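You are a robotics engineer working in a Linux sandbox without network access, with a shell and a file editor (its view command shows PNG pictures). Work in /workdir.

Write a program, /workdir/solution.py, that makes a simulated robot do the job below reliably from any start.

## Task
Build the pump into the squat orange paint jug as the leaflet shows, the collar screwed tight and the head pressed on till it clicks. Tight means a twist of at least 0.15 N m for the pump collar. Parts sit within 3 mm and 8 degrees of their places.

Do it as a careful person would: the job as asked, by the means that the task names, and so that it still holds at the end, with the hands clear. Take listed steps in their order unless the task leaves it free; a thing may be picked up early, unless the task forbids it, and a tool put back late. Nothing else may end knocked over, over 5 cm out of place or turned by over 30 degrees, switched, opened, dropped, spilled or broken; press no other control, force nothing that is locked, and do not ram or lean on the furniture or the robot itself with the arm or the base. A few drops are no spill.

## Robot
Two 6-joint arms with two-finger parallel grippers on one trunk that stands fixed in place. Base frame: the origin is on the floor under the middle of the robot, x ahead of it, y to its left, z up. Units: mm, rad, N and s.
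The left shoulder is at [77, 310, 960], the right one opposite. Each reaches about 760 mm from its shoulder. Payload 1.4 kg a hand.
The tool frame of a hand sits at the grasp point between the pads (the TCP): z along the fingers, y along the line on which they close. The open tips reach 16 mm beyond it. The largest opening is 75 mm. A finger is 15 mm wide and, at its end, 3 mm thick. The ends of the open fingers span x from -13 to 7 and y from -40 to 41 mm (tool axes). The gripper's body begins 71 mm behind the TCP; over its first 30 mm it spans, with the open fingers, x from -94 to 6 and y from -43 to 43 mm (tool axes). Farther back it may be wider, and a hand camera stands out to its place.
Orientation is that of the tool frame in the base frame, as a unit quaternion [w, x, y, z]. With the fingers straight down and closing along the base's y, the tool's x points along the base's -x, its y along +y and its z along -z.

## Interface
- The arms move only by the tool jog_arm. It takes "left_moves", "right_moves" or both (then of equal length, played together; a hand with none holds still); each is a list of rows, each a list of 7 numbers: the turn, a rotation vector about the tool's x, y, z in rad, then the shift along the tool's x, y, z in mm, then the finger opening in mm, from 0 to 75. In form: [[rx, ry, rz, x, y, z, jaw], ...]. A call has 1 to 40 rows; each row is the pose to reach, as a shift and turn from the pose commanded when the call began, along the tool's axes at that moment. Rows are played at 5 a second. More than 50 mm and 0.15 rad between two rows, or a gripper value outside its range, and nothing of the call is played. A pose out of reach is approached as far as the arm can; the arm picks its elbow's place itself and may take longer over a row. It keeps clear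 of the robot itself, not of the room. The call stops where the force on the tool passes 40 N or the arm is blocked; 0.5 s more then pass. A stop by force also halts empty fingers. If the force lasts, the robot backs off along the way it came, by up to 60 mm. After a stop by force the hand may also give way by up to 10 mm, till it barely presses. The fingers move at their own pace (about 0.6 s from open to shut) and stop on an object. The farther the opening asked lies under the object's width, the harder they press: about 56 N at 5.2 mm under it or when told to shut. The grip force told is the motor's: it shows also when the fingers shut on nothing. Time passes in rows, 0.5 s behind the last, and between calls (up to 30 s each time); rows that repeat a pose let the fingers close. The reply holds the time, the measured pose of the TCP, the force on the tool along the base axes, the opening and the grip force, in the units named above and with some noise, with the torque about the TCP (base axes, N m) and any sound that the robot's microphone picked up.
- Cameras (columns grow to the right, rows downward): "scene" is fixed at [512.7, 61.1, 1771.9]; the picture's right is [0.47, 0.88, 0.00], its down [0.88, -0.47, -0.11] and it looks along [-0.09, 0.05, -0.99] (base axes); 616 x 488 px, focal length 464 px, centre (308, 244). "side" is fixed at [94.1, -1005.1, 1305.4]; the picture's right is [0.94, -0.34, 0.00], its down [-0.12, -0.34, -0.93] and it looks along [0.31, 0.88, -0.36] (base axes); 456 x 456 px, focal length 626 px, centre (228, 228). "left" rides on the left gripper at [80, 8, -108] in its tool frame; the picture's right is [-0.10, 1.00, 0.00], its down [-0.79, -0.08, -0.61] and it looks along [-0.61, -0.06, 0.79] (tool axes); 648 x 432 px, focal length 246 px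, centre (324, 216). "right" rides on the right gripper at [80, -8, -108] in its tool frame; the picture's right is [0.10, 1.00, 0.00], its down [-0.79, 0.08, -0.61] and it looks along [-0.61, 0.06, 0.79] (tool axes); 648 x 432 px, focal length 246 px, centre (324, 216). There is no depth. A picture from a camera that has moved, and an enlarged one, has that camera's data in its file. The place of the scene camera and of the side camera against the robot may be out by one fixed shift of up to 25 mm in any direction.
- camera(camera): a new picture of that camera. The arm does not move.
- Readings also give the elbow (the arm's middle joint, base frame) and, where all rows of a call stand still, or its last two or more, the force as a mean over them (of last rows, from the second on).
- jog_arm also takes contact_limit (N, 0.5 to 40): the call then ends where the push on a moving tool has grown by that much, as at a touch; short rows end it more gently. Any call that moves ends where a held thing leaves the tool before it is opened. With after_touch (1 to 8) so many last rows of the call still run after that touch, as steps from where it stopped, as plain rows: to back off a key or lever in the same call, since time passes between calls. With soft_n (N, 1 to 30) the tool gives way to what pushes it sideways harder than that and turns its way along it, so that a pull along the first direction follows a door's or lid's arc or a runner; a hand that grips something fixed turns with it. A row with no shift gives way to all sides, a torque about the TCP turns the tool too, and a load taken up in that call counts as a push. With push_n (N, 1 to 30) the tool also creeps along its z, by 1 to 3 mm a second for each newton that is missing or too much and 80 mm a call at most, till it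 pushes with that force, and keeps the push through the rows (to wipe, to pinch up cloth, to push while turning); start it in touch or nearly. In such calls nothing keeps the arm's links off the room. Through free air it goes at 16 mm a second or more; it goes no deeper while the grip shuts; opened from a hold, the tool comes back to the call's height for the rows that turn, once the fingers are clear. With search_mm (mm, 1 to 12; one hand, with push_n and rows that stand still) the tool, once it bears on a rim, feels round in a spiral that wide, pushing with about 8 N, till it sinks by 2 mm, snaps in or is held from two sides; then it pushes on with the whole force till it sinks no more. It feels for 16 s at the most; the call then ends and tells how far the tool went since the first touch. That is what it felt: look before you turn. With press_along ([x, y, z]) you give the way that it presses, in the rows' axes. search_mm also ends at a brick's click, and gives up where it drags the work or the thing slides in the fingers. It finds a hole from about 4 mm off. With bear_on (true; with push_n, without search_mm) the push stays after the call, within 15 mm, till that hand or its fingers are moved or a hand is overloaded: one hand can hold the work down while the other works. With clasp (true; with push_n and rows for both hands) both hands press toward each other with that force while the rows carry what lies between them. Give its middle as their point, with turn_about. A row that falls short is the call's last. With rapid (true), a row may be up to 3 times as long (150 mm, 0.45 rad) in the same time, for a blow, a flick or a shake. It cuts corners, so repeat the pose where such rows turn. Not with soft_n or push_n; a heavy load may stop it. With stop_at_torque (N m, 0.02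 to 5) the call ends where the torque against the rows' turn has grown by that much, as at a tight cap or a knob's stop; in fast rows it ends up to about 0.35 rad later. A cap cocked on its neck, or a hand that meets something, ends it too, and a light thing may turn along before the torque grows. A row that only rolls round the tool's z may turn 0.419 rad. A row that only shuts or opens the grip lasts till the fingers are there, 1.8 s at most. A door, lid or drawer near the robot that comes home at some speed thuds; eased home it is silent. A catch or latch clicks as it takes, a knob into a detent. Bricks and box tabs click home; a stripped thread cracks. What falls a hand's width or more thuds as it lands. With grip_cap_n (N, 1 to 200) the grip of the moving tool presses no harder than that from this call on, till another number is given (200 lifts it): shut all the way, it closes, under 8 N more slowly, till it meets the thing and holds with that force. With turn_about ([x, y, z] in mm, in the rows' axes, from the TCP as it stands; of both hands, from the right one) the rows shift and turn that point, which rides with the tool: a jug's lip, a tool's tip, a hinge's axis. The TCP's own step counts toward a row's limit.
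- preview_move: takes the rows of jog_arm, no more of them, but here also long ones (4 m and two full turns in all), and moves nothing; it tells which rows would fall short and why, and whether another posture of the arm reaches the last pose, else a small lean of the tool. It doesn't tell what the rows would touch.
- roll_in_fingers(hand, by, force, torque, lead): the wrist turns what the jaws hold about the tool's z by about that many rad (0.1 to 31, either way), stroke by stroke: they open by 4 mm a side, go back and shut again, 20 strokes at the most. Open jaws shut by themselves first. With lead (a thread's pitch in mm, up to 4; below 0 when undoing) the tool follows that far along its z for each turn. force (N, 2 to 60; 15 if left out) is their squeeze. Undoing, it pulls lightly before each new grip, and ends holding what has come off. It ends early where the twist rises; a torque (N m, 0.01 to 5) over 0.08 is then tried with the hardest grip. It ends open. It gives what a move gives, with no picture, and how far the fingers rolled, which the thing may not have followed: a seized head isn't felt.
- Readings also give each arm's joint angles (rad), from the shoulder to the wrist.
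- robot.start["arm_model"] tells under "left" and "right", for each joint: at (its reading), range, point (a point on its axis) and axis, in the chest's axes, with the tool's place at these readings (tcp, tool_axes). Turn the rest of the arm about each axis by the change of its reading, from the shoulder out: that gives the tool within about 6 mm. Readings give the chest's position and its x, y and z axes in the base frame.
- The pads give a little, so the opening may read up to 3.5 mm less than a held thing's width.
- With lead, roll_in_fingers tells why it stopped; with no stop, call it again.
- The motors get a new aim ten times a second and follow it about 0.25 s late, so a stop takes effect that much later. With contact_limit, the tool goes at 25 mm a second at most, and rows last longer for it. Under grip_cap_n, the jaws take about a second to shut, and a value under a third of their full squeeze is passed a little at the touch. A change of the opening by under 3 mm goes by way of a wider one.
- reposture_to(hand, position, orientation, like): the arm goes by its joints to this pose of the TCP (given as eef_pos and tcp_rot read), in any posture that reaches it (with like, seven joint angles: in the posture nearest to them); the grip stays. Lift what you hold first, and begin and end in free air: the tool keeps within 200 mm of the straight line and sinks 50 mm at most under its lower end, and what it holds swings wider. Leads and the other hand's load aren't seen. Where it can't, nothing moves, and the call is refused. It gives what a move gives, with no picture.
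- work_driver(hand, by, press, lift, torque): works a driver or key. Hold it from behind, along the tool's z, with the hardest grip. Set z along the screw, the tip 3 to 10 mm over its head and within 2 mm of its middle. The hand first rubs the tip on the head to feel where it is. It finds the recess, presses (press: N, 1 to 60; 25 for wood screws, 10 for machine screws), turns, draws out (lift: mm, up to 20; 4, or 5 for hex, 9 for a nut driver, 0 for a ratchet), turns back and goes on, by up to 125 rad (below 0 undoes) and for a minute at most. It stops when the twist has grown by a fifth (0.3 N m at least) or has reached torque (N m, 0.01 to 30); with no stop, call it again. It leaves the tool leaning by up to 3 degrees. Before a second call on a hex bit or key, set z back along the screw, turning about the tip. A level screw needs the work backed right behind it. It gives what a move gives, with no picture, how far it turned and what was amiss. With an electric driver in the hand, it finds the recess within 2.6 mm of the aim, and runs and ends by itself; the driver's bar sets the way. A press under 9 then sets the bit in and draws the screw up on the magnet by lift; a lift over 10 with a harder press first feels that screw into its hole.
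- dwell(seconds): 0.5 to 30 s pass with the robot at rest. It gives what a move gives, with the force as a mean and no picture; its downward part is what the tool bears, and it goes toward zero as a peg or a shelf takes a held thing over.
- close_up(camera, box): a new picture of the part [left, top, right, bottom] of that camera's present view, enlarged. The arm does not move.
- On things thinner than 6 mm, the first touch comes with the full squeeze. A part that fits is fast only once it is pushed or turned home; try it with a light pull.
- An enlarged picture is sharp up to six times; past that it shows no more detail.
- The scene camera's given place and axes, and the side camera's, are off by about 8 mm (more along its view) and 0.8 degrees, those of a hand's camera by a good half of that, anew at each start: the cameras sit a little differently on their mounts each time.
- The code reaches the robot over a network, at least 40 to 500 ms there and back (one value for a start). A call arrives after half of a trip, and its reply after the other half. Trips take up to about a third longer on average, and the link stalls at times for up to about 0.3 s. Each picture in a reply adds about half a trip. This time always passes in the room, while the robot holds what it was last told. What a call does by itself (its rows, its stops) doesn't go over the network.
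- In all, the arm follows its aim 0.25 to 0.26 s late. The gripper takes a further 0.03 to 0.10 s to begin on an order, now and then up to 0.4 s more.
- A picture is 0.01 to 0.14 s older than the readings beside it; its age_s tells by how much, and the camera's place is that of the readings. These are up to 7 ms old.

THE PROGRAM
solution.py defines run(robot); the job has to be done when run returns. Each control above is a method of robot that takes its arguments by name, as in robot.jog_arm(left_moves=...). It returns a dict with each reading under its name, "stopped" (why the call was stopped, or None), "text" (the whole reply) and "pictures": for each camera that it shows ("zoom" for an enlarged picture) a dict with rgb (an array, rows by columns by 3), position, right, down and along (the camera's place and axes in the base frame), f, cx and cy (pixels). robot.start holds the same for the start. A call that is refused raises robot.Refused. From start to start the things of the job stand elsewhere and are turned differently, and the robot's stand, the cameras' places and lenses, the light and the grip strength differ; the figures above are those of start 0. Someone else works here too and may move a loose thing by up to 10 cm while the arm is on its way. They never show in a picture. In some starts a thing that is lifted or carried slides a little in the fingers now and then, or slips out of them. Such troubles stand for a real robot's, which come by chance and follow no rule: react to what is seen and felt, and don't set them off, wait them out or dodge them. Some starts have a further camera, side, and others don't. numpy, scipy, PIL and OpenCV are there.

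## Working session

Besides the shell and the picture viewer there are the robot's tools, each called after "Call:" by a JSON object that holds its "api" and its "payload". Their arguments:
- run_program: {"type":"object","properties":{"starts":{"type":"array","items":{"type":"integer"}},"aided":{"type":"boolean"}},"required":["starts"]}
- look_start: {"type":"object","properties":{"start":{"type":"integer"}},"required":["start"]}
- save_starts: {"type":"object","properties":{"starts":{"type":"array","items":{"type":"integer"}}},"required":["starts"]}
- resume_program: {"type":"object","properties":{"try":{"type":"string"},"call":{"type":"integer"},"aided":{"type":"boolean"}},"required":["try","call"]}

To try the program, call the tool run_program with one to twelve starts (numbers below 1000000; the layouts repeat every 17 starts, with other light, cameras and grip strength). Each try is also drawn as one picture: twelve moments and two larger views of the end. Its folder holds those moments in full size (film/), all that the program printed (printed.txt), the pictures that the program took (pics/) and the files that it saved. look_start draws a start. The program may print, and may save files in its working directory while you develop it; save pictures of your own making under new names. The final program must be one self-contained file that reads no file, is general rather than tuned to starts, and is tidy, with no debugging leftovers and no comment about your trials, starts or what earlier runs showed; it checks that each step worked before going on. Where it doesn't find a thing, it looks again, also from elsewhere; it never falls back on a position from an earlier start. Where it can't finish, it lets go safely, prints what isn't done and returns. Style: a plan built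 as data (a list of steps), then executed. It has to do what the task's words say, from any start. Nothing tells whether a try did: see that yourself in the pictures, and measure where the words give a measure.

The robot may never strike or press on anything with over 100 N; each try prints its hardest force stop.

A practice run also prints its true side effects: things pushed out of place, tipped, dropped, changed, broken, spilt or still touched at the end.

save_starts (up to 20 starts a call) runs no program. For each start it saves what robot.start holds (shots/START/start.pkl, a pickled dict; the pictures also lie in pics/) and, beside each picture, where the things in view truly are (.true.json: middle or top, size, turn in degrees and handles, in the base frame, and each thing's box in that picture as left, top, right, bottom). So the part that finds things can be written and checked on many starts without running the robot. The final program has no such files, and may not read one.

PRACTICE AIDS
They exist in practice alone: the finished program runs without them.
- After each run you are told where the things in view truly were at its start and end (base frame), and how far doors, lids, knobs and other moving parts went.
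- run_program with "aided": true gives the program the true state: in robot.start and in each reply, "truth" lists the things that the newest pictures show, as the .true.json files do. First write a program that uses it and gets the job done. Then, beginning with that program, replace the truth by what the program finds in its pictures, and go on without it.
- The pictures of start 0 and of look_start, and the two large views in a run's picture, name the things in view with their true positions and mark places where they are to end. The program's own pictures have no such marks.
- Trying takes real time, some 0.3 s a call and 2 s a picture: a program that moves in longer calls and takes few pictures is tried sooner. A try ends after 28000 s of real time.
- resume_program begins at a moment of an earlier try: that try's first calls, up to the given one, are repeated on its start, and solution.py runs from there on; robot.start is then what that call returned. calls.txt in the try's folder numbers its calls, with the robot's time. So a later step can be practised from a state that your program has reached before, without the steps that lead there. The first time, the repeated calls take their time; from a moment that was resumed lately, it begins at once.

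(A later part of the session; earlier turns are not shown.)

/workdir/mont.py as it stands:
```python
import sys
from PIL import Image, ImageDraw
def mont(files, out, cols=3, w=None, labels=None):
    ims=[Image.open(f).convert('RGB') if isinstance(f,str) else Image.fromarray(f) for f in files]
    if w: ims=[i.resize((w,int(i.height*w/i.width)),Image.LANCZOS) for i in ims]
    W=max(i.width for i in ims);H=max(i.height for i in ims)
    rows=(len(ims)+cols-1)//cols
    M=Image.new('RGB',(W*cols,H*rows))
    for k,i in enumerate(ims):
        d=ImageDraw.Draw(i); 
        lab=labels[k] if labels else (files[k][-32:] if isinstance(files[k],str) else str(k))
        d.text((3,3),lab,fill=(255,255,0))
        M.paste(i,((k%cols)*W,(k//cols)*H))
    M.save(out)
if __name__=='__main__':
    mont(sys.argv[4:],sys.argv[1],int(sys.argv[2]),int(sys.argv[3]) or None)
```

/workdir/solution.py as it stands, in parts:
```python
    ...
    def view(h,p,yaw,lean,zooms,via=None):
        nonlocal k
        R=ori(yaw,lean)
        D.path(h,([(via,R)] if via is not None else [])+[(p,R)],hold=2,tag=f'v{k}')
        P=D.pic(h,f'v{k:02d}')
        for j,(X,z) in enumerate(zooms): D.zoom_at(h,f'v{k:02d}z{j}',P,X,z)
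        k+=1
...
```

View /workdir/v/a.png

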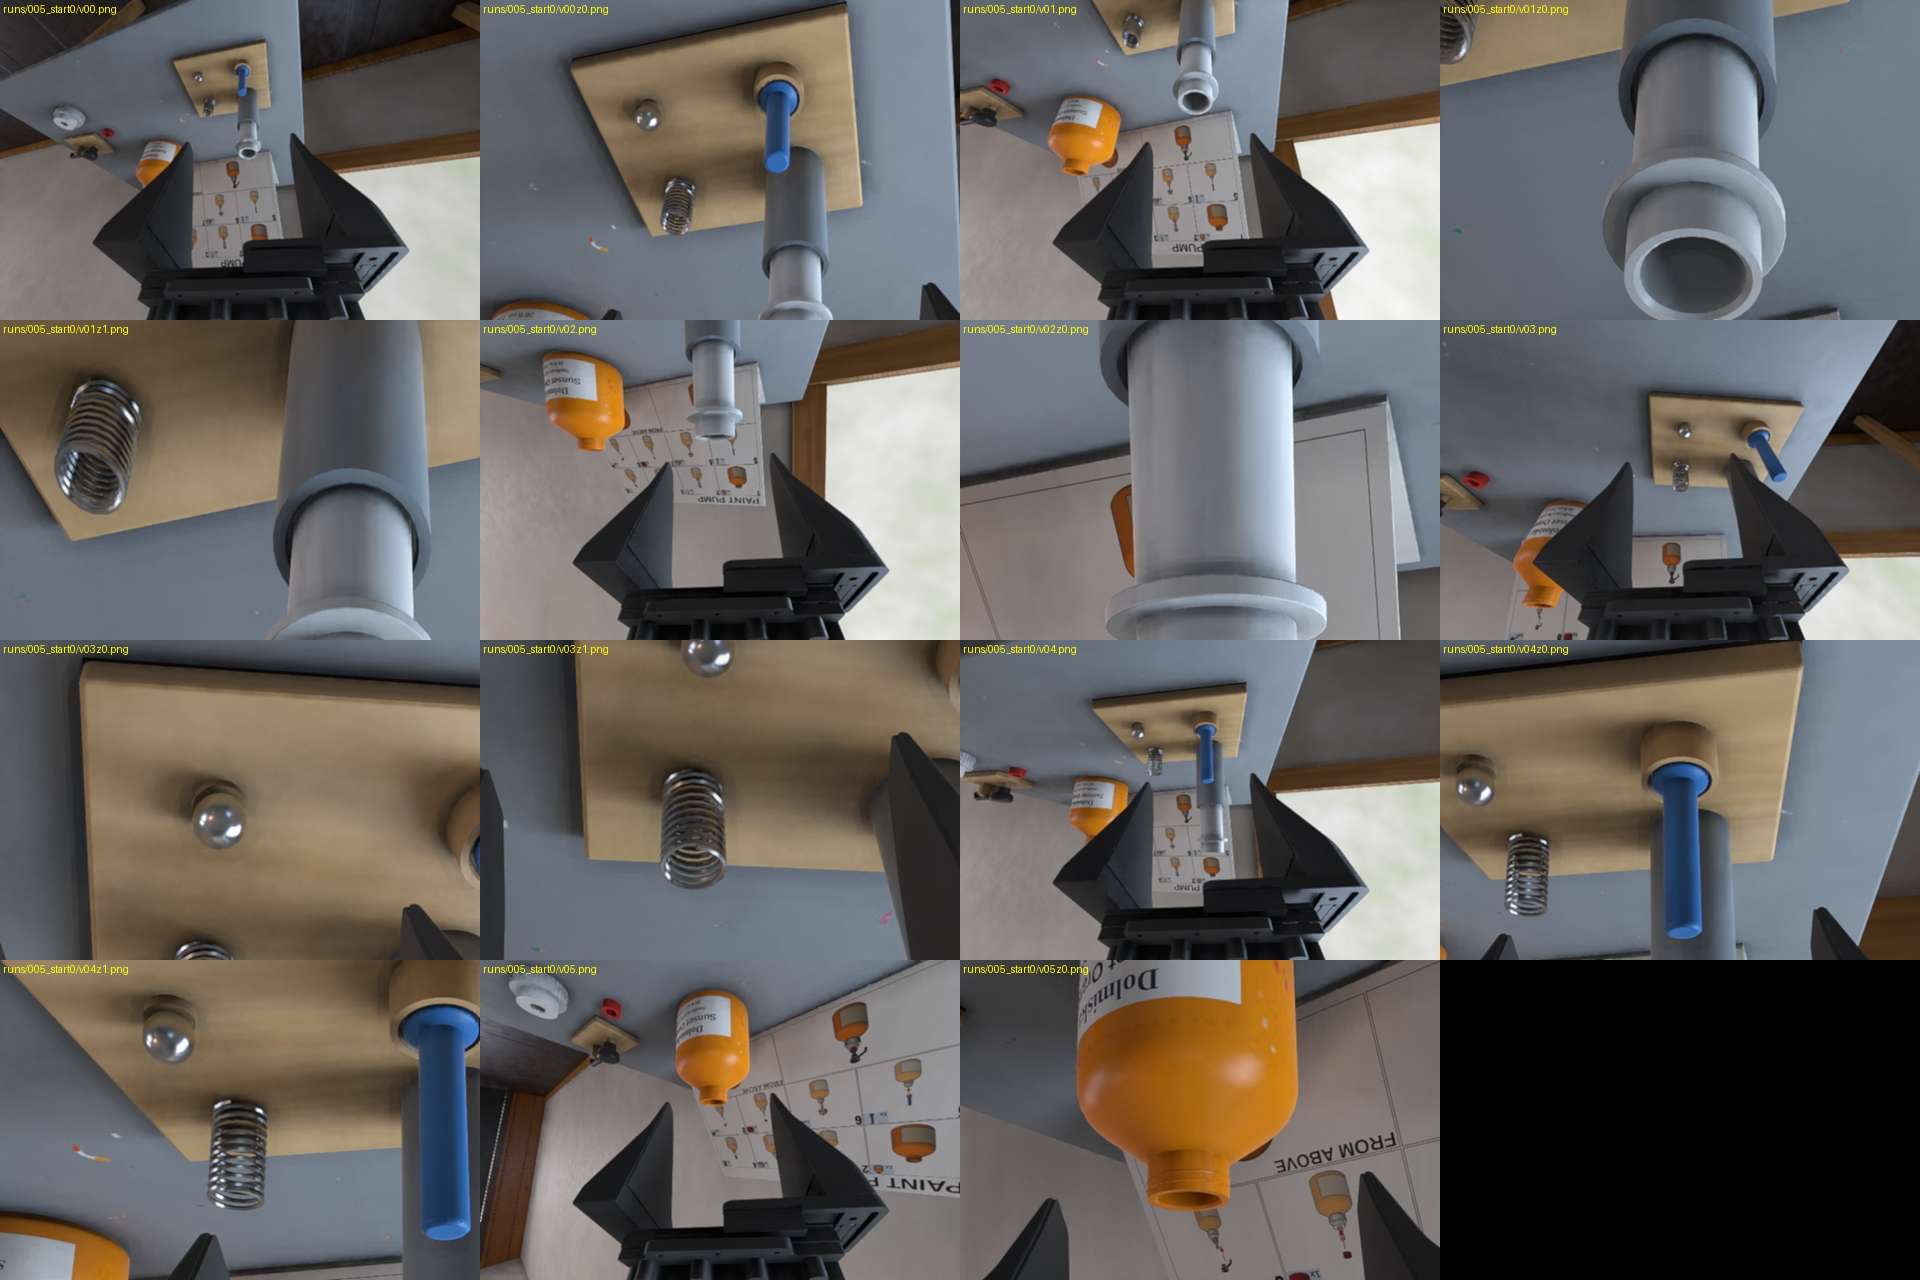

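View /workdir/v/b.png

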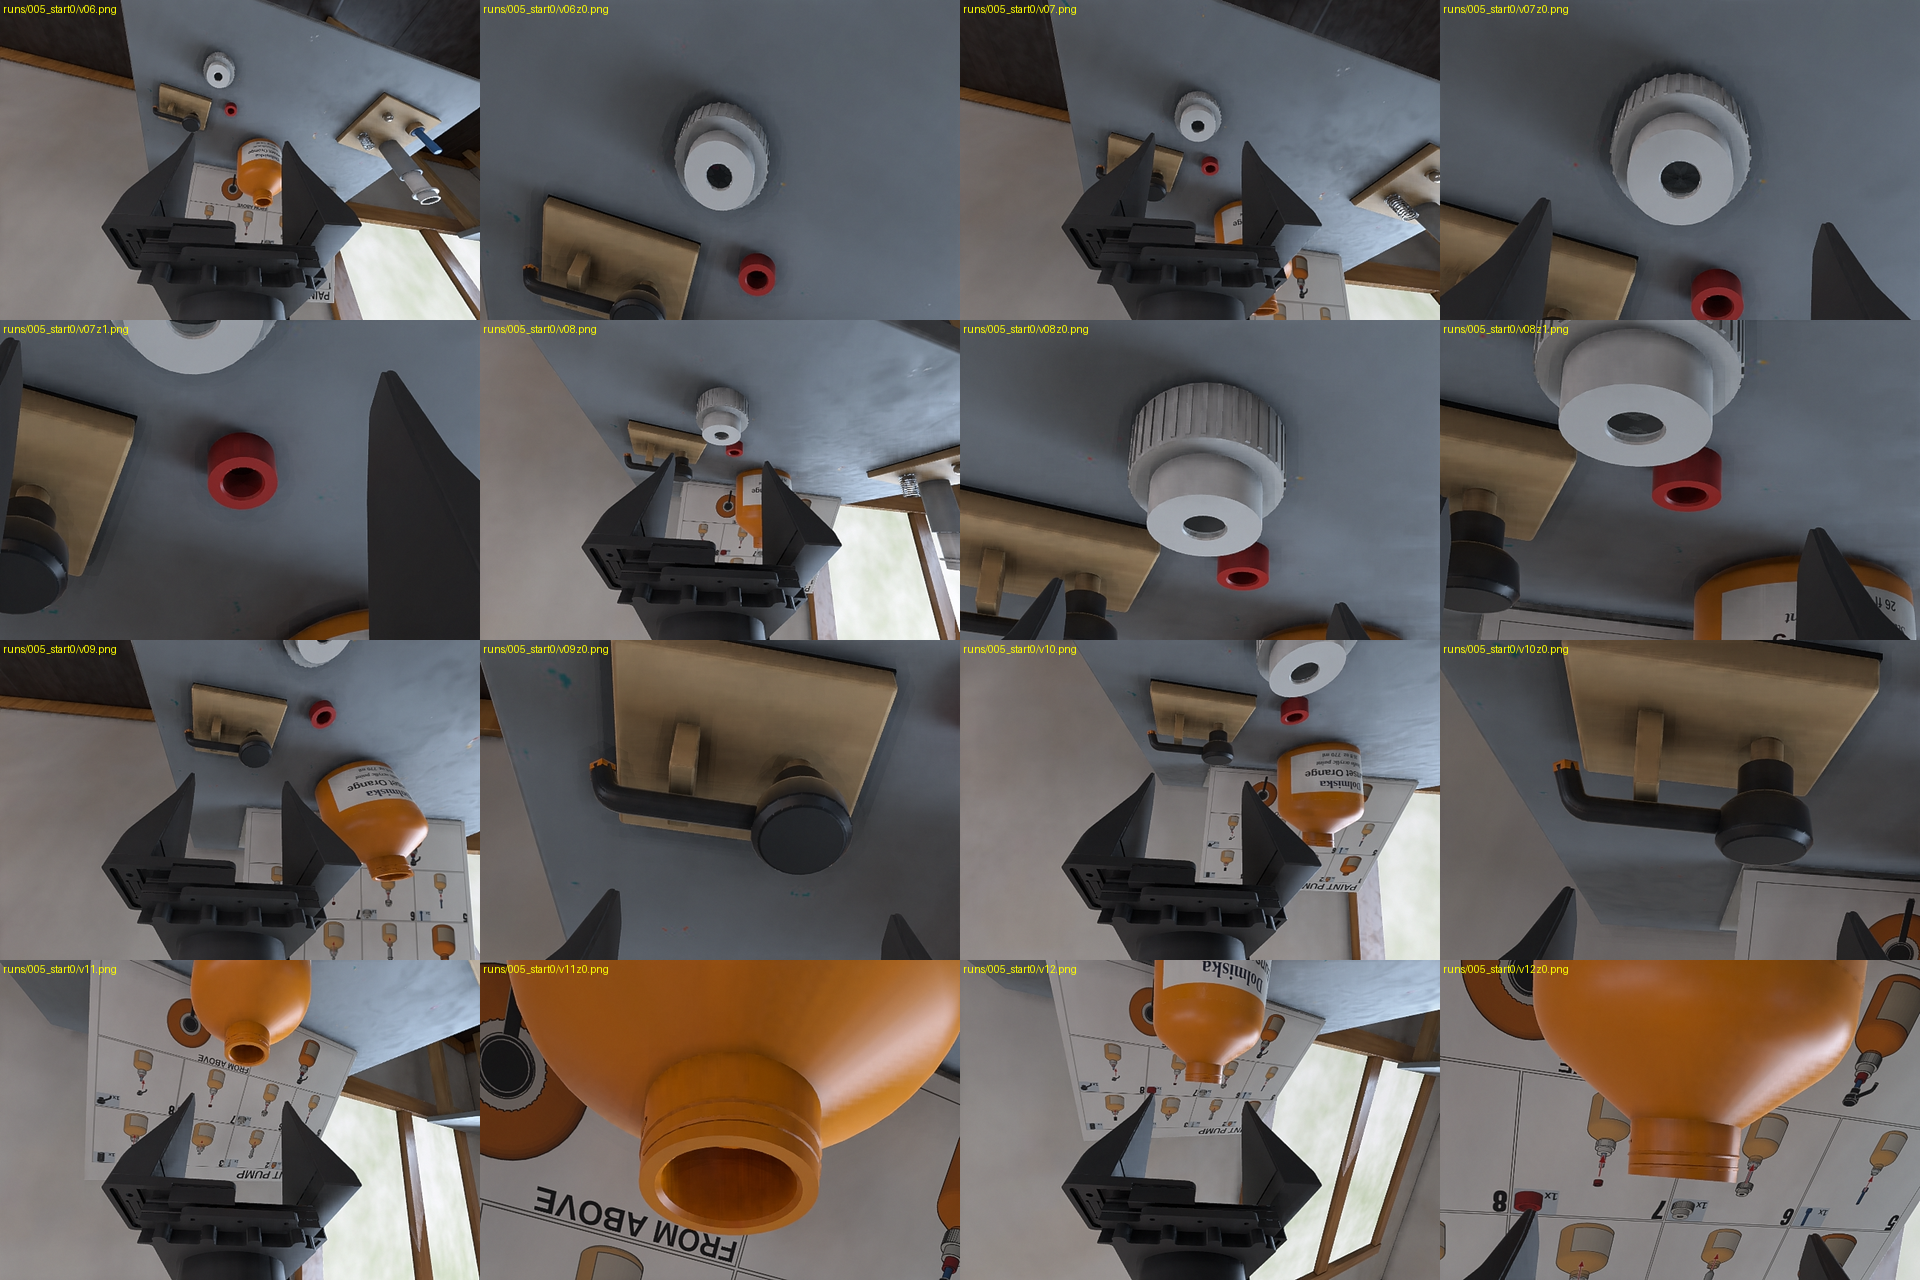

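```bash
cd /workdir; mkdir -p src; cat > src/a_geom.py <<'EOF'
import cv2
import numpy as np
from scipy.spatial import ConvexHull
from scipy.spatial.transform import Rotation

UP = np.array([0.0, 0.0, 1.0])


# ---------------------------------------------------------------- rigid motions

def rot(vector):
    return cv2.Rodrigues(np.asarray(vector, float).reshape(3, 1))[0]


def rotvec(matrix):
    return Rotation.from_matrix(matrix[:3, :3]).as_rotvec()


def pose(position=(0, 0, 0), turn=None):
    T = np.eye(4)
    T[:3, 3] = position
    if turn is not None:
        T[:3, :3] = turn
    return T


def upright(x, y, z, yaw=0.0):
    return pose((x, y, z), rot(UP * yaw))


def inv(T):
    return pose(-T[:3, :3].T @ T[:3, 3], T[:3, :3].T)


def apply(T, points):
    return np.asarray(points, float) @ T[:3, :3].T + T[:3, 3]


def nudge(twist):
    return pose(twist[:3], rot(twist[3:]))


def twist_of(T):
    return np.r_[T[:3, 3], rotvec(T)]


def unit(v):
    v = np.asarray(v, float)
    return v / np.maximum(np.linalg.norm(v, axis=-1, keepdims=True), 1e-12)


def yaw_of(T):
    return np.arctan2(T[1, 0], T[0, 0])


def wrap(angle):
    return (angle + np.pi) % (2 * np.pi) - np.pi


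def tilt_of(T):
    return np.arccos(np.clip(T[2, 2], -1, 1))


def swing(a, b):
    """The shortest turn that takes direction a to direction b."""
    axis = np.cross(a, b)
    return rot(unit(axis) * np.arctan2(np.linalg.norm(axis), np.dot(a, b)))


# ---------------------------------------------------------------- shapes

class Lathe:
    """A solid of revolution about z. The profile runs counter-clockwise in (r, z); a third entry marks a crease."""

    def __init__(self, profile, at=None, drawn=True):
        self.T = np.eye(4) if at is None else at
        self.rz = np.array([p[:2] for p in profile], float)
        self.creases = [i for i, p in enumerate(profile) if len(p) > 2]
        self.drawn = drawn
        step = unit(np.diff(self.rz, axis=0))
        self.normals = np.c_[step[:, 1], -step[:, 0]]
        low, high = self.rz[:, 1].min(), self.rz[:, 1].max()
        self.centre = apply(self.T, (0, 0, (low + high) / 2))
        self.reach = np.hypot(self.rz[:, 0].max(), (high - low) / 2)

    def outline(self, eye, spacing):
        """Points on the creases and limbs as seen from eye, with their tangents and outward normals."""
        e = apply(inv(self.T), eye)
        found = []
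        for i in self.creases:
            r, z = self.rz[i]
            n = unit(self.normals[max(i - 1, 0)] + self.normals[min(i, len(self.normals) - 1)])
            a = np.linspace(0, 2 * np.pi, int(np.clip(2 * np.pi * r / spacing, 12, 160)), endpoint=False)
            out = np.c_[np.cos(a), np.sin(a), 0 * a]
            found.append((r * out + z * UP, np.cross(UP, out), n[0] * out + n[1] * UP))
        away, bearing = np.hypot(e[0], e[1]), np.arctan2(e[1], e[0])
        for (p, q), n in zip(zip(self.rz, self.rz[1:]), self.normals):
            if n[0] < 0.05:
                continue
            cosine = (p[0] + (p[1] - e[2]) * n[1] / n[0]) / max(away, 1e-6)
            count = int(np.linalg.norm(q - p) / spacing + 0.6)
            if abs(cosine) > 0.98 or count < 1:
                continue
            rz = p + (q - p) * ((np.arange(count) + 0.5) / count)[:, None]
            for a in bearing + np.arccos(cosine) * np.array([1, -1]):
                out = np.array([np.cos(a), np.sin(a), 0])
                ones = np.ones((count, 1))
                found.append((rz[:, :1] * out + rz[:, 1:] * UP, ones * (n[0] * UP - n[1] * out),
                              ones * (n[0] * out + n[1] * UP)))
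        if not found:
            return np.zeros((3, 0, 3))
        points, tangents, normals = (np.concatenate(x) for x in zip(*found))
        return apply(self.T, points), tangents @ self.T[:3, :3].T, normals @ self.T[:3, :3].T

    def hides(self, eye, points):
        """Whether the solid lies between the eye and each point."""
        back = inv(self.T)
        e = apply(back, eye)
        d = apply(back, points) - e
        (r0, z0), (r1, z1) = self.rz[:-1].T, self.rz[1:].T
        z1 = np.where(np.abs(z1 - z0) < 1e-3, z0 + 1e-3, z1)
        slope = (r1 - r0) / (z1 - z0)
        u, v = r0 + slope * (e[2] - z0), slope * d[:, 2:]
        a = (d[:, :2] ** 2).sum(1)[:, None] - v * v
        b = (d[:, :2] @ e[:2])[:, None] - u * v
        c = e[:2] @ e[:2] - u * u
        disc = b * b - a * c
        root, a = np.sqrt(np.maximum(disc, 0)), np.where(np.abs(a) < 1e-9, 1e-9, a)
        hit = np.zeros(len(d), bool)
        for t in ((-b - root) / a, (-b + root) / a):
            s = (e[2] + t * d[:, 2:] - z0) / (z1 - z0)
            hit |= ((disc > 0) & (t > 0) & (t < 1) & (s >= 0) & (s <= 1)).any(1)
        return hit


class Hull:
    """A convex solid, of which the listed straight edges are looked for."""

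    def __init__(self, corners, edges=()):
        corners = np.array(corners, float)
        self.planes = np.unique(ConvexHull(corners).equations.round(6), axis=0)
        self.edges = np.array(edges, float).reshape(-1, 2, 3)
        self.drawn = len(edges) > 0
        self.centre = corners.mean(0)
        self.reach = np.linalg.norm(corners - self.centre, axis=1).max()

    def outline(self, eye, spacing):
        found = []
        for p, q in self.edges:
            count = int(np.clip(np.linalg.norm(q - p) / spacing, 1, 80))
            gaps = self.planes @ np.r_[(p + q) / 2, 1]
            normal = unit(self.planes[gaps > gaps.max() - 0.3, :3].sum(0))
            ones = np.ones((count, 1))
            found.append((p + (q - p) * ((np.arange(count) + 0.5) / count)[:, None], ones * unit(q - p), ones * normal))
        return tuple(np.concatenate(x) for x in zip(*found))

    def hides(self, eye, points):
        start = self.planes @ np.r_[eye, 1]
        rate = (points - eye) @ self.planes[:, :3].T
        rate = np.where(np.abs(rate) < 1e-9, 1e-9, rate)
        t = -start / rate
        enter = np.where(rate < 0, t, 0).max(1)
        leave = np.where(rate > 0, t, 1).min(1)
        return enter < leave


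def box(xs, ys, zs, rims=()):
    """A box; its rim is looked for at each of the heights in rims."""
    round_it = [(xs[0], ys[0]), (xs[1], ys[0]), (xs[1], ys[1]), (xs[0], ys[1])]
    edges = [((*round_it[i - 1], z), (*round_it[i], z)) for z in rims for i in range(4)]
    return Hull([(*xy, z) for xy in round_it for z in zs], edges)


def rod(start, end, radius, drawn=True):
    way = np.subtract(end, start)
    length = np.linalg.norm(way)
    return Lathe([(0, 0), (radius, 0), (radius, length), (0, length)], pose(start, swing(UP, unit(way))), drawn)


class Ball:
    def __init__(self, centre, radius):
        self.centre, self.reach, self.drawn = np.array(centre, float), radius, True

    def outline(self, eye, spacing):
        to_eye = eye - self.centre
        rise = self.reach / np.linalg.norm(to_eye)
        a = np.linspace(0, 2 * np.pi, int(np.clip(2 * np.pi * self.reach / spacing, 12, 160)), endpoint=False)
        axes = swing(UP, unit(to_eye))
        normals = np.c_[np.c_[np.cos(a), np.sin(a)] * np.sqrt(1 - rise ** 2), 0 * a + rise] @ axes.T
        return self.centre + self.reach * normals, unit(np.cross(axes[:, 2], normals)), normals

    def hides(self, eye, points):
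        return passes_within(eye, points, self.centre, self.reach)


def passes_within(eye, points, centre, radius):
    d = points - eye
    t = np.clip(d @ (centre - eye) / (d * d).sum(1), 0, 1)
    return np.linalg.norm(eye + t[:, None] * d - centre, axis=1) < radius
EOF
python3 - <<'EOF'
import json,glob,numpy as np,pickle
np.set_printoptions(precision=2,suppress=True,linewidth=160)
from scipy.spatial.transform import Rotation as Rot
acc={}
M={'left':[],'right':[]}
for s in range(17):
    T={}
    for f in glob.glob(f'/workdir/shots/{s}/pics/*.true.json'):
        for t in json.load(open(f))['things']: T[t['name'].split()[-1]]=t
    for a,bs in (('board',['barrel','ball','spring','piston']),('block',['head'])):
        if a in T:
            y=np.radians(T[a]['yaw']);R=np.array([[np.cos(y),np.sin(y)],[-np.sin(y),np.cos(y)]])
            for b in bs: acc.setdefault(b,[]).append(R@(np.array(T[b]['centre'][:2])-T[a]['centre'][:2]))
    d=pickle.load(open(f'/workdir/shots/{s}/start.pkl','rb'))
    for h in M:
        q=d[h+'_tcp_rot'];R=Rot.from_quat([*q[1:],q[0]]).as_matrix();p=d['pictures'][h]
        M[h].append(np.r_[R.T@(p['position']-d[h+'_eef_pos']),R.T@p['right'],R.T@p['along']])
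for b in acc: print(b,np.mean(acc[b],0),np.std(acc[b],0))
np.set_printoptions(precision=4)
for h in M: print(h,np.mean(M[h],0),np.std(M[h],0))
import cv2
ims=[]
for h in M:
    A=np.mean([pickle.load(open(f'/workdir/shots/{s}/start.pkl','rb'))['pictures'][h]['rgb'].astype(float) for s in range(17)],0)
    ims.append(np.clip(A*2,0,255).astype(np.uint8))
from mont import mont
mont(ims,'v/a.png',2)
EOF
```

```text
barrel [-35.01  25.03] [0.39 0.46]
ball [ 39.99 -30.12] [0.5  0.31]
spring [40.   24.91] [0.32 0.27]
piston [-35.06 -29.93] [0.41 0.38]
head [6.72 0.01] [0.44 0.44]
left [  79.8406    8.0017 -107.7647   -0.0972    0.9953   -0.0001   -0.609    -0.0594    0.7909] [0.7031 0.4629 0.1573 0.0015 0.0002 0.001  0.0009 0.0011 0.0007]
right [  79.8534   -7.629  -107.2949    0.0974    0.9952   -0.0002   -0.609     0.0597    0.7909] [0.5703 0.4505 0.2265 0.0012 0.0001 0.0011 0.0009 0.0011 0.0007]
```

View /workdir/v/a.png

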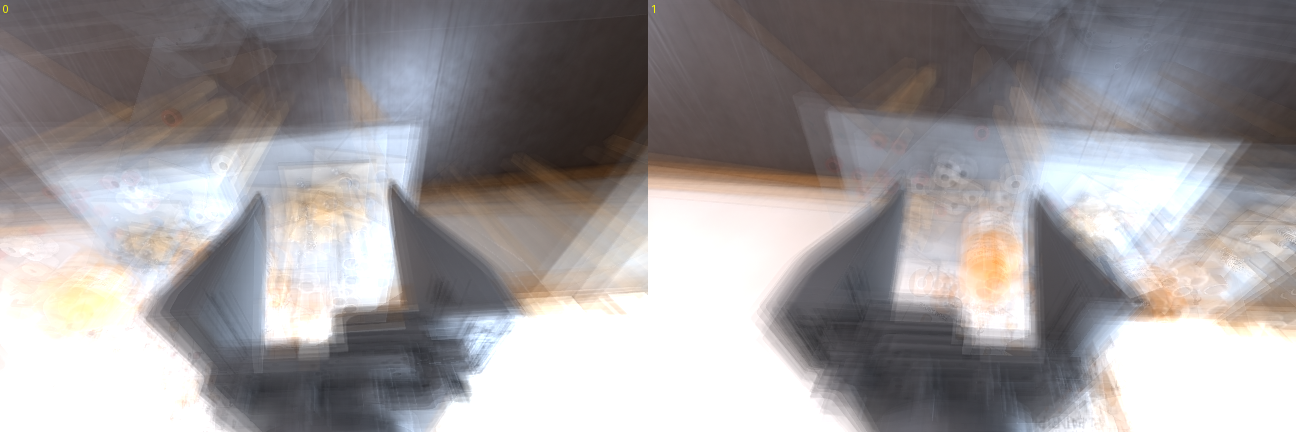

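```bash
cd /workdir; cat > src/c_sight.py <<'EOF'
# ---------------------------------------------------------------- what is believed about the room

class Frame:
    """A rigid thing or a camera, placed against its parent."""

    def __init__(self, name, parent, T, solids=()):
        self.name, self.parent, self.T, self.solids = name, parent, T, list(solids)
        self.slot = None
        self.shown = True

    def world(self):
        return self.T if self.parent is None else self.parent.world() @ self.T

    def chain(self):
        return [self] + ([] if self.parent is None else self.parent.chain())

    def point(self, z=0.0):
        return apply(self.world(), UP * z)


class View:
    """A picture together with the frame of the camera that took it."""

    def __init__(self, camera, picture):
        self.camera = camera
        self.rgb = np.asarray(picture["rgb"], np.float32)
        self.f = picture["f"]
        self.centre = np.array([picture["cx"], picture["cy"]]) - 0.5
        self.size = np.array(self.rgb.shape[1::-1])
        self.smooth = cv2.GaussianBlur(self.rgb, (0, 0), 0.8)
        self.maps = {}

    def project(self, points):
        local = apply(inv(self.camera.world()), points)
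        return self.f * local[..., :2] / np.maximum(local[..., 2:], 1.0) + self.centre, local[..., 2]

    def ray(self, pixel):
        return self.camera.world()[:3, :3] @ np.r_[(np.asarray(pixel) - self.centre) / self.f, 1.0]

    def on_level(self, pixel, z):
        eye, way = self.camera.point(), self.ray(pixel)
        return eye + way * (z - eye[2]) / min(way[2], -1e-3)

    def inside(self, pixels, margin=3):
        return ((pixels > margin) & (pixels < self.size - 1 - margin)).all(-1)

    def edge_map(self, blur):
        """Evidence for an edge at each pixel, for eight directions of its normal."""
        if blur not in self.maps:
            image = cv2.GaussianBlur(self.rgb, (0, 0), 1.0 + blur / 6)
            gx, gy = (cv2.Scharr(image, -1, dx, 1 - dx) / 32 for dx in (1, 0))
            xx, xy, yy = (gx * gx).sum(2), (gx * gy).sum(2), (gy * gy).sum(2)
            power, angle = np.sqrt(xx + yy), 0.5 * np.arctan2(2 * xy, xx - yy)
            power = power ** 2 / (power ** 2 + (5.0 / (1.0 + blur / 6)) ** 2)
            layers = [cv2.GaussianBlur(power * np.cos(angle - np.float32(k * np.pi / 8)) ** 8, (0, 0), blur)
                      for k in range(8)]
            layers = np.stack(layers, -1)
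            self.maps[blur] = layers - 0.7 * layers.mean(-1, keepdims=True)
        return self.maps[blur]

    def edges_near(self, pixels, normals, span):
        """Offsets and strengths of the best few edges along each normal."""
        steps = np.arange(-span - 1, span + 1.01, 0.5 if span < 8 else 1.0)
        along = np.c_[-normals[:, 1], normals[:, 0]]
        profile = 0
        for side in (-1.5, 0.0, 1.5):
            at = ((pixels + side * along)[:, None] + steps[None, :, None] * normals[:, None]).astype(np.float32)
            profile = profile + cv2.remap(self.smooth, at[..., 0], at[..., 1], cv2.INTER_CUBIC,
                                          borderMode=cv2.BORDER_REPLICATE) / 3
        pitch = steps[1] - steps[0]
        slope = np.linalg.norm(np.gradient(profile, pitch, axis=1), axis=2)
        before, here, after = slope[:, :-2], slope[:, 1:-1], slope[:, 2:]
        peaks = np.where((here >= before) & (here > after), here, 0)
        offsets = steps[1:-1] + pitch * 0.5 * (before - after) / np.minimum(before - 2 * here + after, -1e-6)
        best = np.argsort(-peaks, axis=1)[:, :4]
        strength = np.take_along_axis(peaks, best, 1)
        return np.where(strength > 0, np.take_along_axis(offsets, best, 1), 0), strength


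class Belief:
    """All frames with their joint uncertainty; pictures refine it by matching the outlines of the known shapes."""

    def __init__(self):
        self.frames = []
        self.cover = np.zeros((0, 0))
        self.random = np.random.default_rng(0)

    def add(self, name, parent, T, solids=(), sigma=None):
        frame = Frame(name, parent, T, solids)
        self.frames.append(frame)
        if sigma is not None:
            frame.slot = slice(len(self.cover), len(self.cover) + 6)
            self.cover = np.pad(self.cover, (0, 6))
            self.loosen(frame, sigma)
        return frame

    def loosen(self, frame, sigma):
        """sigma: three shifts in mm and three turns in degrees, along the frame's own axes."""
        self.cover[frame.slot, frame.slot] += np.diag((np.array(sigma) * [1, 1, 1, *[np.pi / 180] * 3]) ** 2 + 1e-12)

    def place(self, frame, parent, T, sigma):
        frame.parent, frame.T, frame.shown = parent, T, True
        self.cover[frame.slot, :] = self.cover[:, frame.slot] = 0
        self.loosen(frame, sigma)

    def shift(self, delta):
        for frame in self.frames:
            if frame.slot is not None:
                frame.T = frame.T @ nudge(delta[frame.slot])

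    def rates(self, frame, points, ways):
        """How far points that ride on the frame move along the given ways, for a change of each unknown."""
        J = np.zeros((len(points), len(self.cover)))
        for link in frame.chain():
            if link.slot is not None:
                W = link.world()
                J[:, link.slot] = np.c_[ways @ W[:3, :3], np.cross(points - W[:3, 3], ways) @ W[:3, :3]]
        return J

    def spread(self, frame, other, point):
        """Covariance of a point on one frame, as seen from the other."""
        points = np.tile(point, (3, 1))
        J = self.rates(frame, points, np.eye(3)) - self.rates(other, points, np.eye(3))
        return J @ self.cover @ J.T

    def outline(self, view, frames, gap=4.0):
        """The visible outline samples of the frames in a view."""
        eye = view.camera.point()
        found = []
        for index, frame in enumerate(frames):
            W = frame.world()
            for solid in frame.solids if frame.shown else ():
                pixel, depth = view.project(apply(W, solid.centre))
                if not solid.drawn or depth < 15:
                    continue
                if not view.inside(pixel, -2.5 * solid.reach * view.f / depth):
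                    continue
                spacing = max(gap * depth / view.f, 0.4)
                points, tangents, normals = solid.outline(apply(inv(W), eye), spacing)
                ones = np.ones(len(points))
                found.append((apply(W, points), tangents @ W[:3, :3].T, normals @ W[:3, :3].T,
                              index * ones.astype(int), spacing * ones))
        if not found:
            return None
        points, tangents, normals, owner, spacing = (np.concatenate(x) for x in zip(*found))
        pixels, depth = view.project(points)
        keep = view.inside(pixels) & (depth > 15)
        probes = points + 0.2 * normals
        for frame in self.frames:
            if not frame.shown or not frame.solids:
                continue
            back = inv(frame.world())
            local_eye, local = apply(back, eye), apply(back, probes)
            for solid in frame.solids:
                near = keep & passes_within(local_eye, local, solid.centre, solid.reach)
                if near.any():
                    keep[near] = ~solid.hides(local_eye, local[near])
        if keep.sum() < 3:
            return None
        along = unit(view.project(points + 0.05 * tangents)[0] - pixels)[keep]
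        return dict(points=points[keep], pixels=pixels[keep], normals=np.c_[along[:, 1], -along[:, 0]],
                    owner=owner[keep], spacing=spacing[keep], scale=view.f / depth[keep])

    def pixel_rates(self, view, frames, samples, directions):
        """How far each sample moves along a direction of the picture, for a change of each unknown."""
        W = view.camera.world()
        slant = (samples["pixels"] - view.centre) / view.f
        ways = (np.c_[directions, -(directions * slant).sum(1)] * samples["scale"][:, None]) @ W[:3, :3].T
        J = -self.rates(view.camera, samples["points"], ways)
        for index in np.unique(samples["owner"]):
            mine = samples["owner"] == index
            J[mine] += self.rates(frames[index], samples["points"][mine], ways[mine])
        return J

    def seek(self, view, frames):
        """A wide random search for the change of the unknowns that lays the outlines on the picture's edges."""
        samples = self.outline(view, frames, 5.0)
        if samples is None:
            return np.zeros(len(self.cover))
        crowd = np.bincount(samples["owner"])[samples["owner"]]
        pick = self.random.random(len(crowd)) < 260 * crowd ** -0.5 / (crowd ** -0.5).sum()
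        samples = {key: value[pick] for key, value in samples.items()}
        count = pick.sum()
        J = np.concatenate([self.pixel_rates(view, frames, samples, np.tile(d, (count, 1))) for d in np.eye(2)])
        root = np.linalg.cholesky(self.cover + 1e-10 * np.eye(len(self.cover)))
        _, sizes, basis = np.linalg.svd(J @ root / np.sqrt(count), full_matrices=False)
        basis, sizes = basis[sizes > 0.7], sizes[sizes > 0.7]
        if len(sizes) == 0 or sizes[0] < 1.5:
            return np.zeros(len(self.cover))
        moves = (J @ root @ basis.T).astype(np.float32)
        layer = np.round(np.arctan2(samples["normals"][:, 1], samples["normals"][:, 0]) * 8 / np.pi).astype(int) % 8
        home = samples["pixels"].T.ravel().astype(np.float32)

        def merit(guesses, blur):
            at = np.rint(home + guesses.astype(np.float32) @ moves.T).astype(np.int32)
            u, v = np.clip(at[:, :count], 0, view.size[0] - 1), np.clip(at[:, count:], 0, view.size[1] - 1)
            seen = (u == at[:, :count]) & (v == at[:, count:])
            return (view.edge_map(blur)[v, u, layer] * seen).mean(1) * (1.5 + blur) - 0.006 * (guesses ** 2).sum(1)

        guesses = self.random.normal(size=(5000, len(sizes))) * np.clip(sizes / 8, 0.3, 1.2)
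        guesses[0] = 0
        for blur, kept in ((5, 150), (5, 80), (2.5, 60), (2.5, 40), (2.5, 30), (1.2, 20), (1.2, 10), (1.2, 5)):
            order = np.argsort(-merit(guesses, blur))
            best = guesses[order[:kept]]
            jumps = self.random.normal(size=(1500, len(sizes))) * np.minimum(blur / sizes, 0.6)
            jumps *= self.random.random(jumps.shape) < max(0.35, 2 / len(sizes))
            guesses = np.concatenate([best, best[self.random.integers(kept, size=len(jumps))] + jumps])
        return root @ basis.T @ best[0]

    def match(self, view, frames, width):
        """Linear equations that pull the outlines onto the edges within about width pixels of them."""
        samples = self.outline(view, frames)
        if samples is None:
            return None
        samples["J"] = self.pixel_rates(view, frames, samples, samples["normals"])
        samples["offsets"], strength = view.edges_near(samples["pixels"], samples["normals"], np.ceil(2.5 * width + 1))
        samples["trust"] = strength ** 2 / (strength ** 2 + 3.0 ** 2) * (strength / strength.max(1)[:, None].clip(1e-3)) ** 0.5
        samples["noise"] = 0.6 ** 2 + (0.12 * samples["scale"]) ** 2 * np.maximum(8 / samples["spacing"], 1)
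        return samples

    @staticmethod
    def weigh(samples, moved, width):
        width = np.maximum(width, 0.12 * samples["scale"])[:, None]
        odds = samples["trust"] * np.exp(-0.5 * ((samples["offsets"] - moved[:, None]) / width) ** 2)
        total = odds.sum(1)
        return (odds * samples["offsets"]).sum(1) / (total + 1e-9), total / (total + 0.25)

    def refine(self, views, frames, start=None):
        """Takes in the views. Returns for each frame its count of visible samples and the share that met an edge."""
        size = len(self.cover)
        done = np.zeros(size) if start is None else start
        self.shift(done)
        root = np.linalg.cholesky(self.cover + 1e-10 * np.eye(size))
        stiffness, sets = np.eye(size), []
        for width in (3.0, 2.0, 1.4, 1.0):
            sets = [s for s in (self.match(view, frames, width) for view in views) if s is not None]
            step = np.zeros(size)
            for _ in range(4):
                stiffness, pull = np.eye(size), -np.linalg.solve(root, done)
                for s in sets:
                    target, s["met"] = self.weigh(s, s["J"] @ step, width)
                    A = s["J"] @ root
                    weight = s["met"] / s["noise"]
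                    stiffness += A.T @ (A * weight[:, None])
                    pull += A.T @ (weight * target)
                step = root @ np.linalg.solve(stiffness, pull)
            self.shift(step)
            done = done + step
        self.cover = root @ np.linalg.solve(stiffness, root.T)
        self.cover = (self.cover + self.cover.T) / 2
        report = {}
        for index, frame in enumerate(frames):
            met = np.concatenate([s["met"][s["owner"] == index] for s in sets] + [[]])
            report[frame.name] = (len(met), met.mean() / 0.8 if len(met) else 0.0)
        return report
EOF
cat > shapes0.py <<'EOF'
# parametrised shapes for measuring (dev only)
from core import *
E=1
P0=dict(jR=52,jf=4,j1=80,j2r=51,j2=88,j3r=47.5,j3=95,j4r=41,j4=101,j5r=30,j5=109,jn=18,j6=116,jH=134,ji=14,jc=1,
 bR=13,bH=137,bF=17.5,bf0=123,bf1=126,bT=13,bi=10.2,bc=1,
 pR=10,p1=12,pS=6,pH=70,pc=1, sR=8.8,sH=34, aR=7,aZ=21,
 cR=23.6,c1=19,cT=16.5,cH=32,ci=6.5, rR=11,rH=13,ri=6.5,rc=1,
 hS=9.5,h1=12,hR=16,h2=16,h3=26,hT=14,hH=28,hz=22,hr=4.2,hZ=22,hX=-20,hs=21,
 dX=75,dY=60,dZ=12,dr=2,dc=1,vR=17,vH=95,vi=14.2,uR=12.5,uH=25,ui=10.5,kX=45,kY=35,kZ=12)
def shapes(p):
    g=type('G',(),p)
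    S={}
    S['jug']=[Lathe([(0,0),(g.jR-g.jf,0),(g.jR-g.jf*.3,g.jf*.3,E),(g.jR,g.jf),(g.jR,g.j1),(g.j2r,g.j2),(g.j3r,g.j3),(g.j4r,g.j4),(g.j5r,g.j5),(g.jn,g.j6),(g.jn,g.jH,E),(g.ji+g.jc,g.jH,E),(g.ji,g.jH-g.jc,E),(g.ji,100),(0,100)])]
    S['barrel']=[Lathe([(0,0),(4,0),(4,60),(g.bR,70),(g.bR,g.bf0),(g.bF,g.bf0,E),(g.bF,g.bf1,E),(g.bT,g.bf1),(g.bT,g.bH,E),(g.bi+g.bc,g.bH,E),(g.bi,g.bH-g.bc,E),(g.bi,80),(0,80)])]
    S['piston']=[Lathe([(0,0),(g.pR,0),(g.pR,g.p1,E),(g.pS,g.p1),(g.pS,g.pH-g.pc),(g.pS-g.pc/2,g.pH-g.pc/3,E),(g.pS-g.pc,g.pH),(0,g.pH)])]
    S['spring']=[Lathe([(0,0),(g.sR,0,E),(g.sR,g.sH,E),(0,g.sH)])]
    S['ball']=[Ball((0,0,0),g.aR)]
    S['collar']=[Lathe([(0,0),(g.cR,0,E),(g.cR,g.c1,E),(g.cT,g.c1),(g.cT,g.cH,E),(g.ci,g.cH,E),(g.ci,10),(0,10)])]
    S['ring']=[Lathe([(0,0),(g.rR,0,E),(g.rR,g.rH,E),(g.ri+g.rc,g.rH,E),(g.ri,g.rH-g.rc,E),(g.ri,1),(0,1)])]
    S['head']=[Lathe([(0,0),(g.hS,0,E),(g.hS,g.h1),(g.hR,g.h2,E),(g.hR,g.h3),(g.hT,g.hH,E),(0,g.hH)]),rod((0,-17,g.hz),(0,-56,g.hs),g.hr)]
    def slab(X,Y,Z):
        return [box((-X,X),(-Y,Y),(0,Z-g.dc),rims=(0,)),box((-X+g.dc/2,X-g.dc/2),(-Y+g.dc/2,Y-g.dc/2),(1,Z-g.dc/2),rims=(Z-g.dc/2,))]
    S['board']=slab(g.dX,g.dY,g.dZ)+[Lathe([(0,12),(g.vR,12,E),(g.vR,g.vH,E),(g.vi,g.vH,E),(g.vi,13),(0,13)],pose((-35,25,0))),Lathe([(0,12),(g.uR,12),(g.uR,g.uH),(g.ui,g.uH,E),(g.ui,13),(0,13)],pose((-35,-30,0)))]
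    S['block']=slab(g.kX,g.kY,g.kZ)
    return S
EOF
cat > core.py <<'EOF'
exec(open('/workdir/src/a_geom.py').read()); exec(open('/workdir/src/c_sight.py').read())
np.set_printoptions(precision=2,suppress=True,linewidth=170)
def campose(p): 
    U,_,V=np.linalg.svd(np.c_[p['right'],p['down'],p['along']]); return pose(p['position'],U@V)
def overlay(B,view,frames,k=1):
    im=cv2.resize(np.clip(view.rgb*1.25,0,255).astype(np.uint8),None,fx=k,fy=k,interpolation=cv2.INTER_CUBIC)
    s=B.match(view,frames,1.0)
    if s is not None:
        _,met=B.weigh(s,np.zeros(len(s['owner'])),1.0)
        for (u,v),m in zip(s['pixels'],met):
            cv2.circle(im,(int(round((u+.5)*k-.5)),int(round((v+.5)*k-.5))),1 if k>1 else 0,(0,255,0) if m>.4 else (255,0,255),-1)
    return im
EOF
cat > t1.py <<'EOF'
from shapes0 import *
import pickle,time,sys
from mont import mont
log=pickle.load(open('runs/005_start0/log.pkl','rb'))
def build(p):
    S=shapes(p); B=Belief(); F={}
    rad=np.radians
    for n,(x,y,yaw) in dict(jug=(612,-81,-88),board=(471,149,-96),collar=(442,-209,0),ring=(508,-175,0),block=(531,-261,-94)).items():
        F[n]=B.add(n,None,upright(x,y,740,rad(yaw)),S[n],[.3,.3,.001,.001,.001,.3])
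    for n,(x,y,z) in dict(barrel=(-35,25,12),piston=(-35,-30,12),spring=(40,25,12),ball=(40,-30,p['aZ'])).items():
        F[n]=B.add(n,F['board'],pose((x,y,z)),S[n],[.3,.3,.001,.3,.3,.001])
    F['head']=B.add('head',F['block'],upright(p['hX'],0,p['hZ'],np.pi/2),S['head'],[.2,.2,.001,.5,.5,1])
    return B,F
if __name__=='__main__':
    ims=[];out={}
    for e in log:
        if not e['name'].startswith('v') or 'z' in e['name']: continue
        B,F=build(P0); fr=list(F.values())
        read=B.add('read',None,campose(e['pic'])); cam=B.add('cam',read,np.eye(4),sigma=[9,9,9,3,3,3])
        v=View(cam,e['pic']); t=time.time()
        d=B.seek(v,fr); t1=time.time(); rep=B.refine([v],fr,d)
        q=e['read'][e['cam']+'_tcp_rot'];Rt=Rotation.from_quat([*q[1:],q[0]]).as_matrix();pt=np.array(e['read'][e['cam']+'_eef_pos'])
        D=cam.world()@inv(read.T)
        print(e['name'],'%.2f %.2f'%(t1-t,time.time()-t1),'tcp err',apply(D,pt)-pt,'rot',np.degrees(rotvec(D)),' '.join(f'{k}:{b:.1f}' for k,(a,b) in rep.items() if a>10))
        ims.append(overlay(B,v,fr)); out[e['name']]=cam.world()
    pickle.dump(out,open('cams.pkl','wb'))
    mont(ims[:12],'v/a.png',3)
EOF
python3 t1.py
```

```text
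v00 1.36 0.25 tcp err [  4.98   1.13 -10.11] rot [-2.15  4.06  2.91] jug:0.5 board:1.0 collar:0.9 ring:0.9 block:0.9 barrel:0.9 piston:0.9 spring:0.8 ball:0.8 head:0.9
v01 1.21 0.19 tcp err [  4.03   1.56 -14.37] rot [-2.82  3.47  1.79] jug:0.9 board:0.9 ring:0.9 block:0.9 barrel:0.9 spring:0.9 head:0.9
v02 1.16 0.15 tcp err [  9.55   0.21 -15.23] rot [-2.66  4.09 -0.25] jug:0.9 board:0.8 block:0.9 barrel:0.9
v03 1.31 0.26 tcp err [ 4.36  6.77 -8.55] rot [-0.39  3.12  3.17] jug:0.7 board:0.8 ring:0.9 block:0.9 barrel:0.5 piston:0.9 spring:0.9 ball:0.8
v04 1.25 0.26 tcp err [  5.98   2.26 -12.16] rot [-2.22  3.67  1.26] jug:0.6 board:1.0 collar:0.9 ring:0.9 block:0.9 barrel:0.9 piston:0.9 spring:0.9 ball:0.8 head:0.9
v05 1.11 0.19 tcp err [  4.61   4.93 -14.95] rot [-0.75  4.65  1.95] jug:0.9 collar:0.9 ring:0.9 block:1.0 head:0.9
v06 1.30 0.19 tcp err [-6.13 -1.76  5.92] rot [ 0.35 -0.67 -0.17] jug:0.9 board:1.0 collar:0.9 ring:0.9 block:1.0 barrel:1.0 piston:1.0 spring:0.9 ball:0.8 head:1.0
v07 1.24 0.18 tcp err [-3.   -1.73  6.19] rot [ 0.52 -0.89 -0.21] jug:0.7 board:1.0 collar:0.9 ring:1.0 block:1.0 spring:1.0 head:0.5
v08 1.36 0.21 tcp err [-6.82 -4.23  4.43] rot [ 0.42 -0.29 -0.08] jug:0.7 board:1.0 collar:0.9 ring:1.0 block:1.0 barrel:1.0 spring:0.9 head:0.8
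v09 1.24 0.15 tcp err [-6.12 -0.99  6.98] rot [ 0.47 -0.25 -0.16] jug:0.9 collar:0.9 ring:0.9 block:1.0 head:0.9
v10 1.29 0.19 tcp err [-8.32 -2.01  3.35] rot [ 0.28 -0.26 -0.12] jug:0.9 collar:0.7 ring:0.9 block:1.0 head:0.9
v11 1.08 0.12 tcp err [-5.75 -5.2   1.58] rot [-0.11  0.91 -0.32] jug:0.9 board:1.0
v12 1.02 0.13 tcp err [-8.73 -4.72 -0.99] rot [-0.31 -0.27 -0.22] jug:1.0
```

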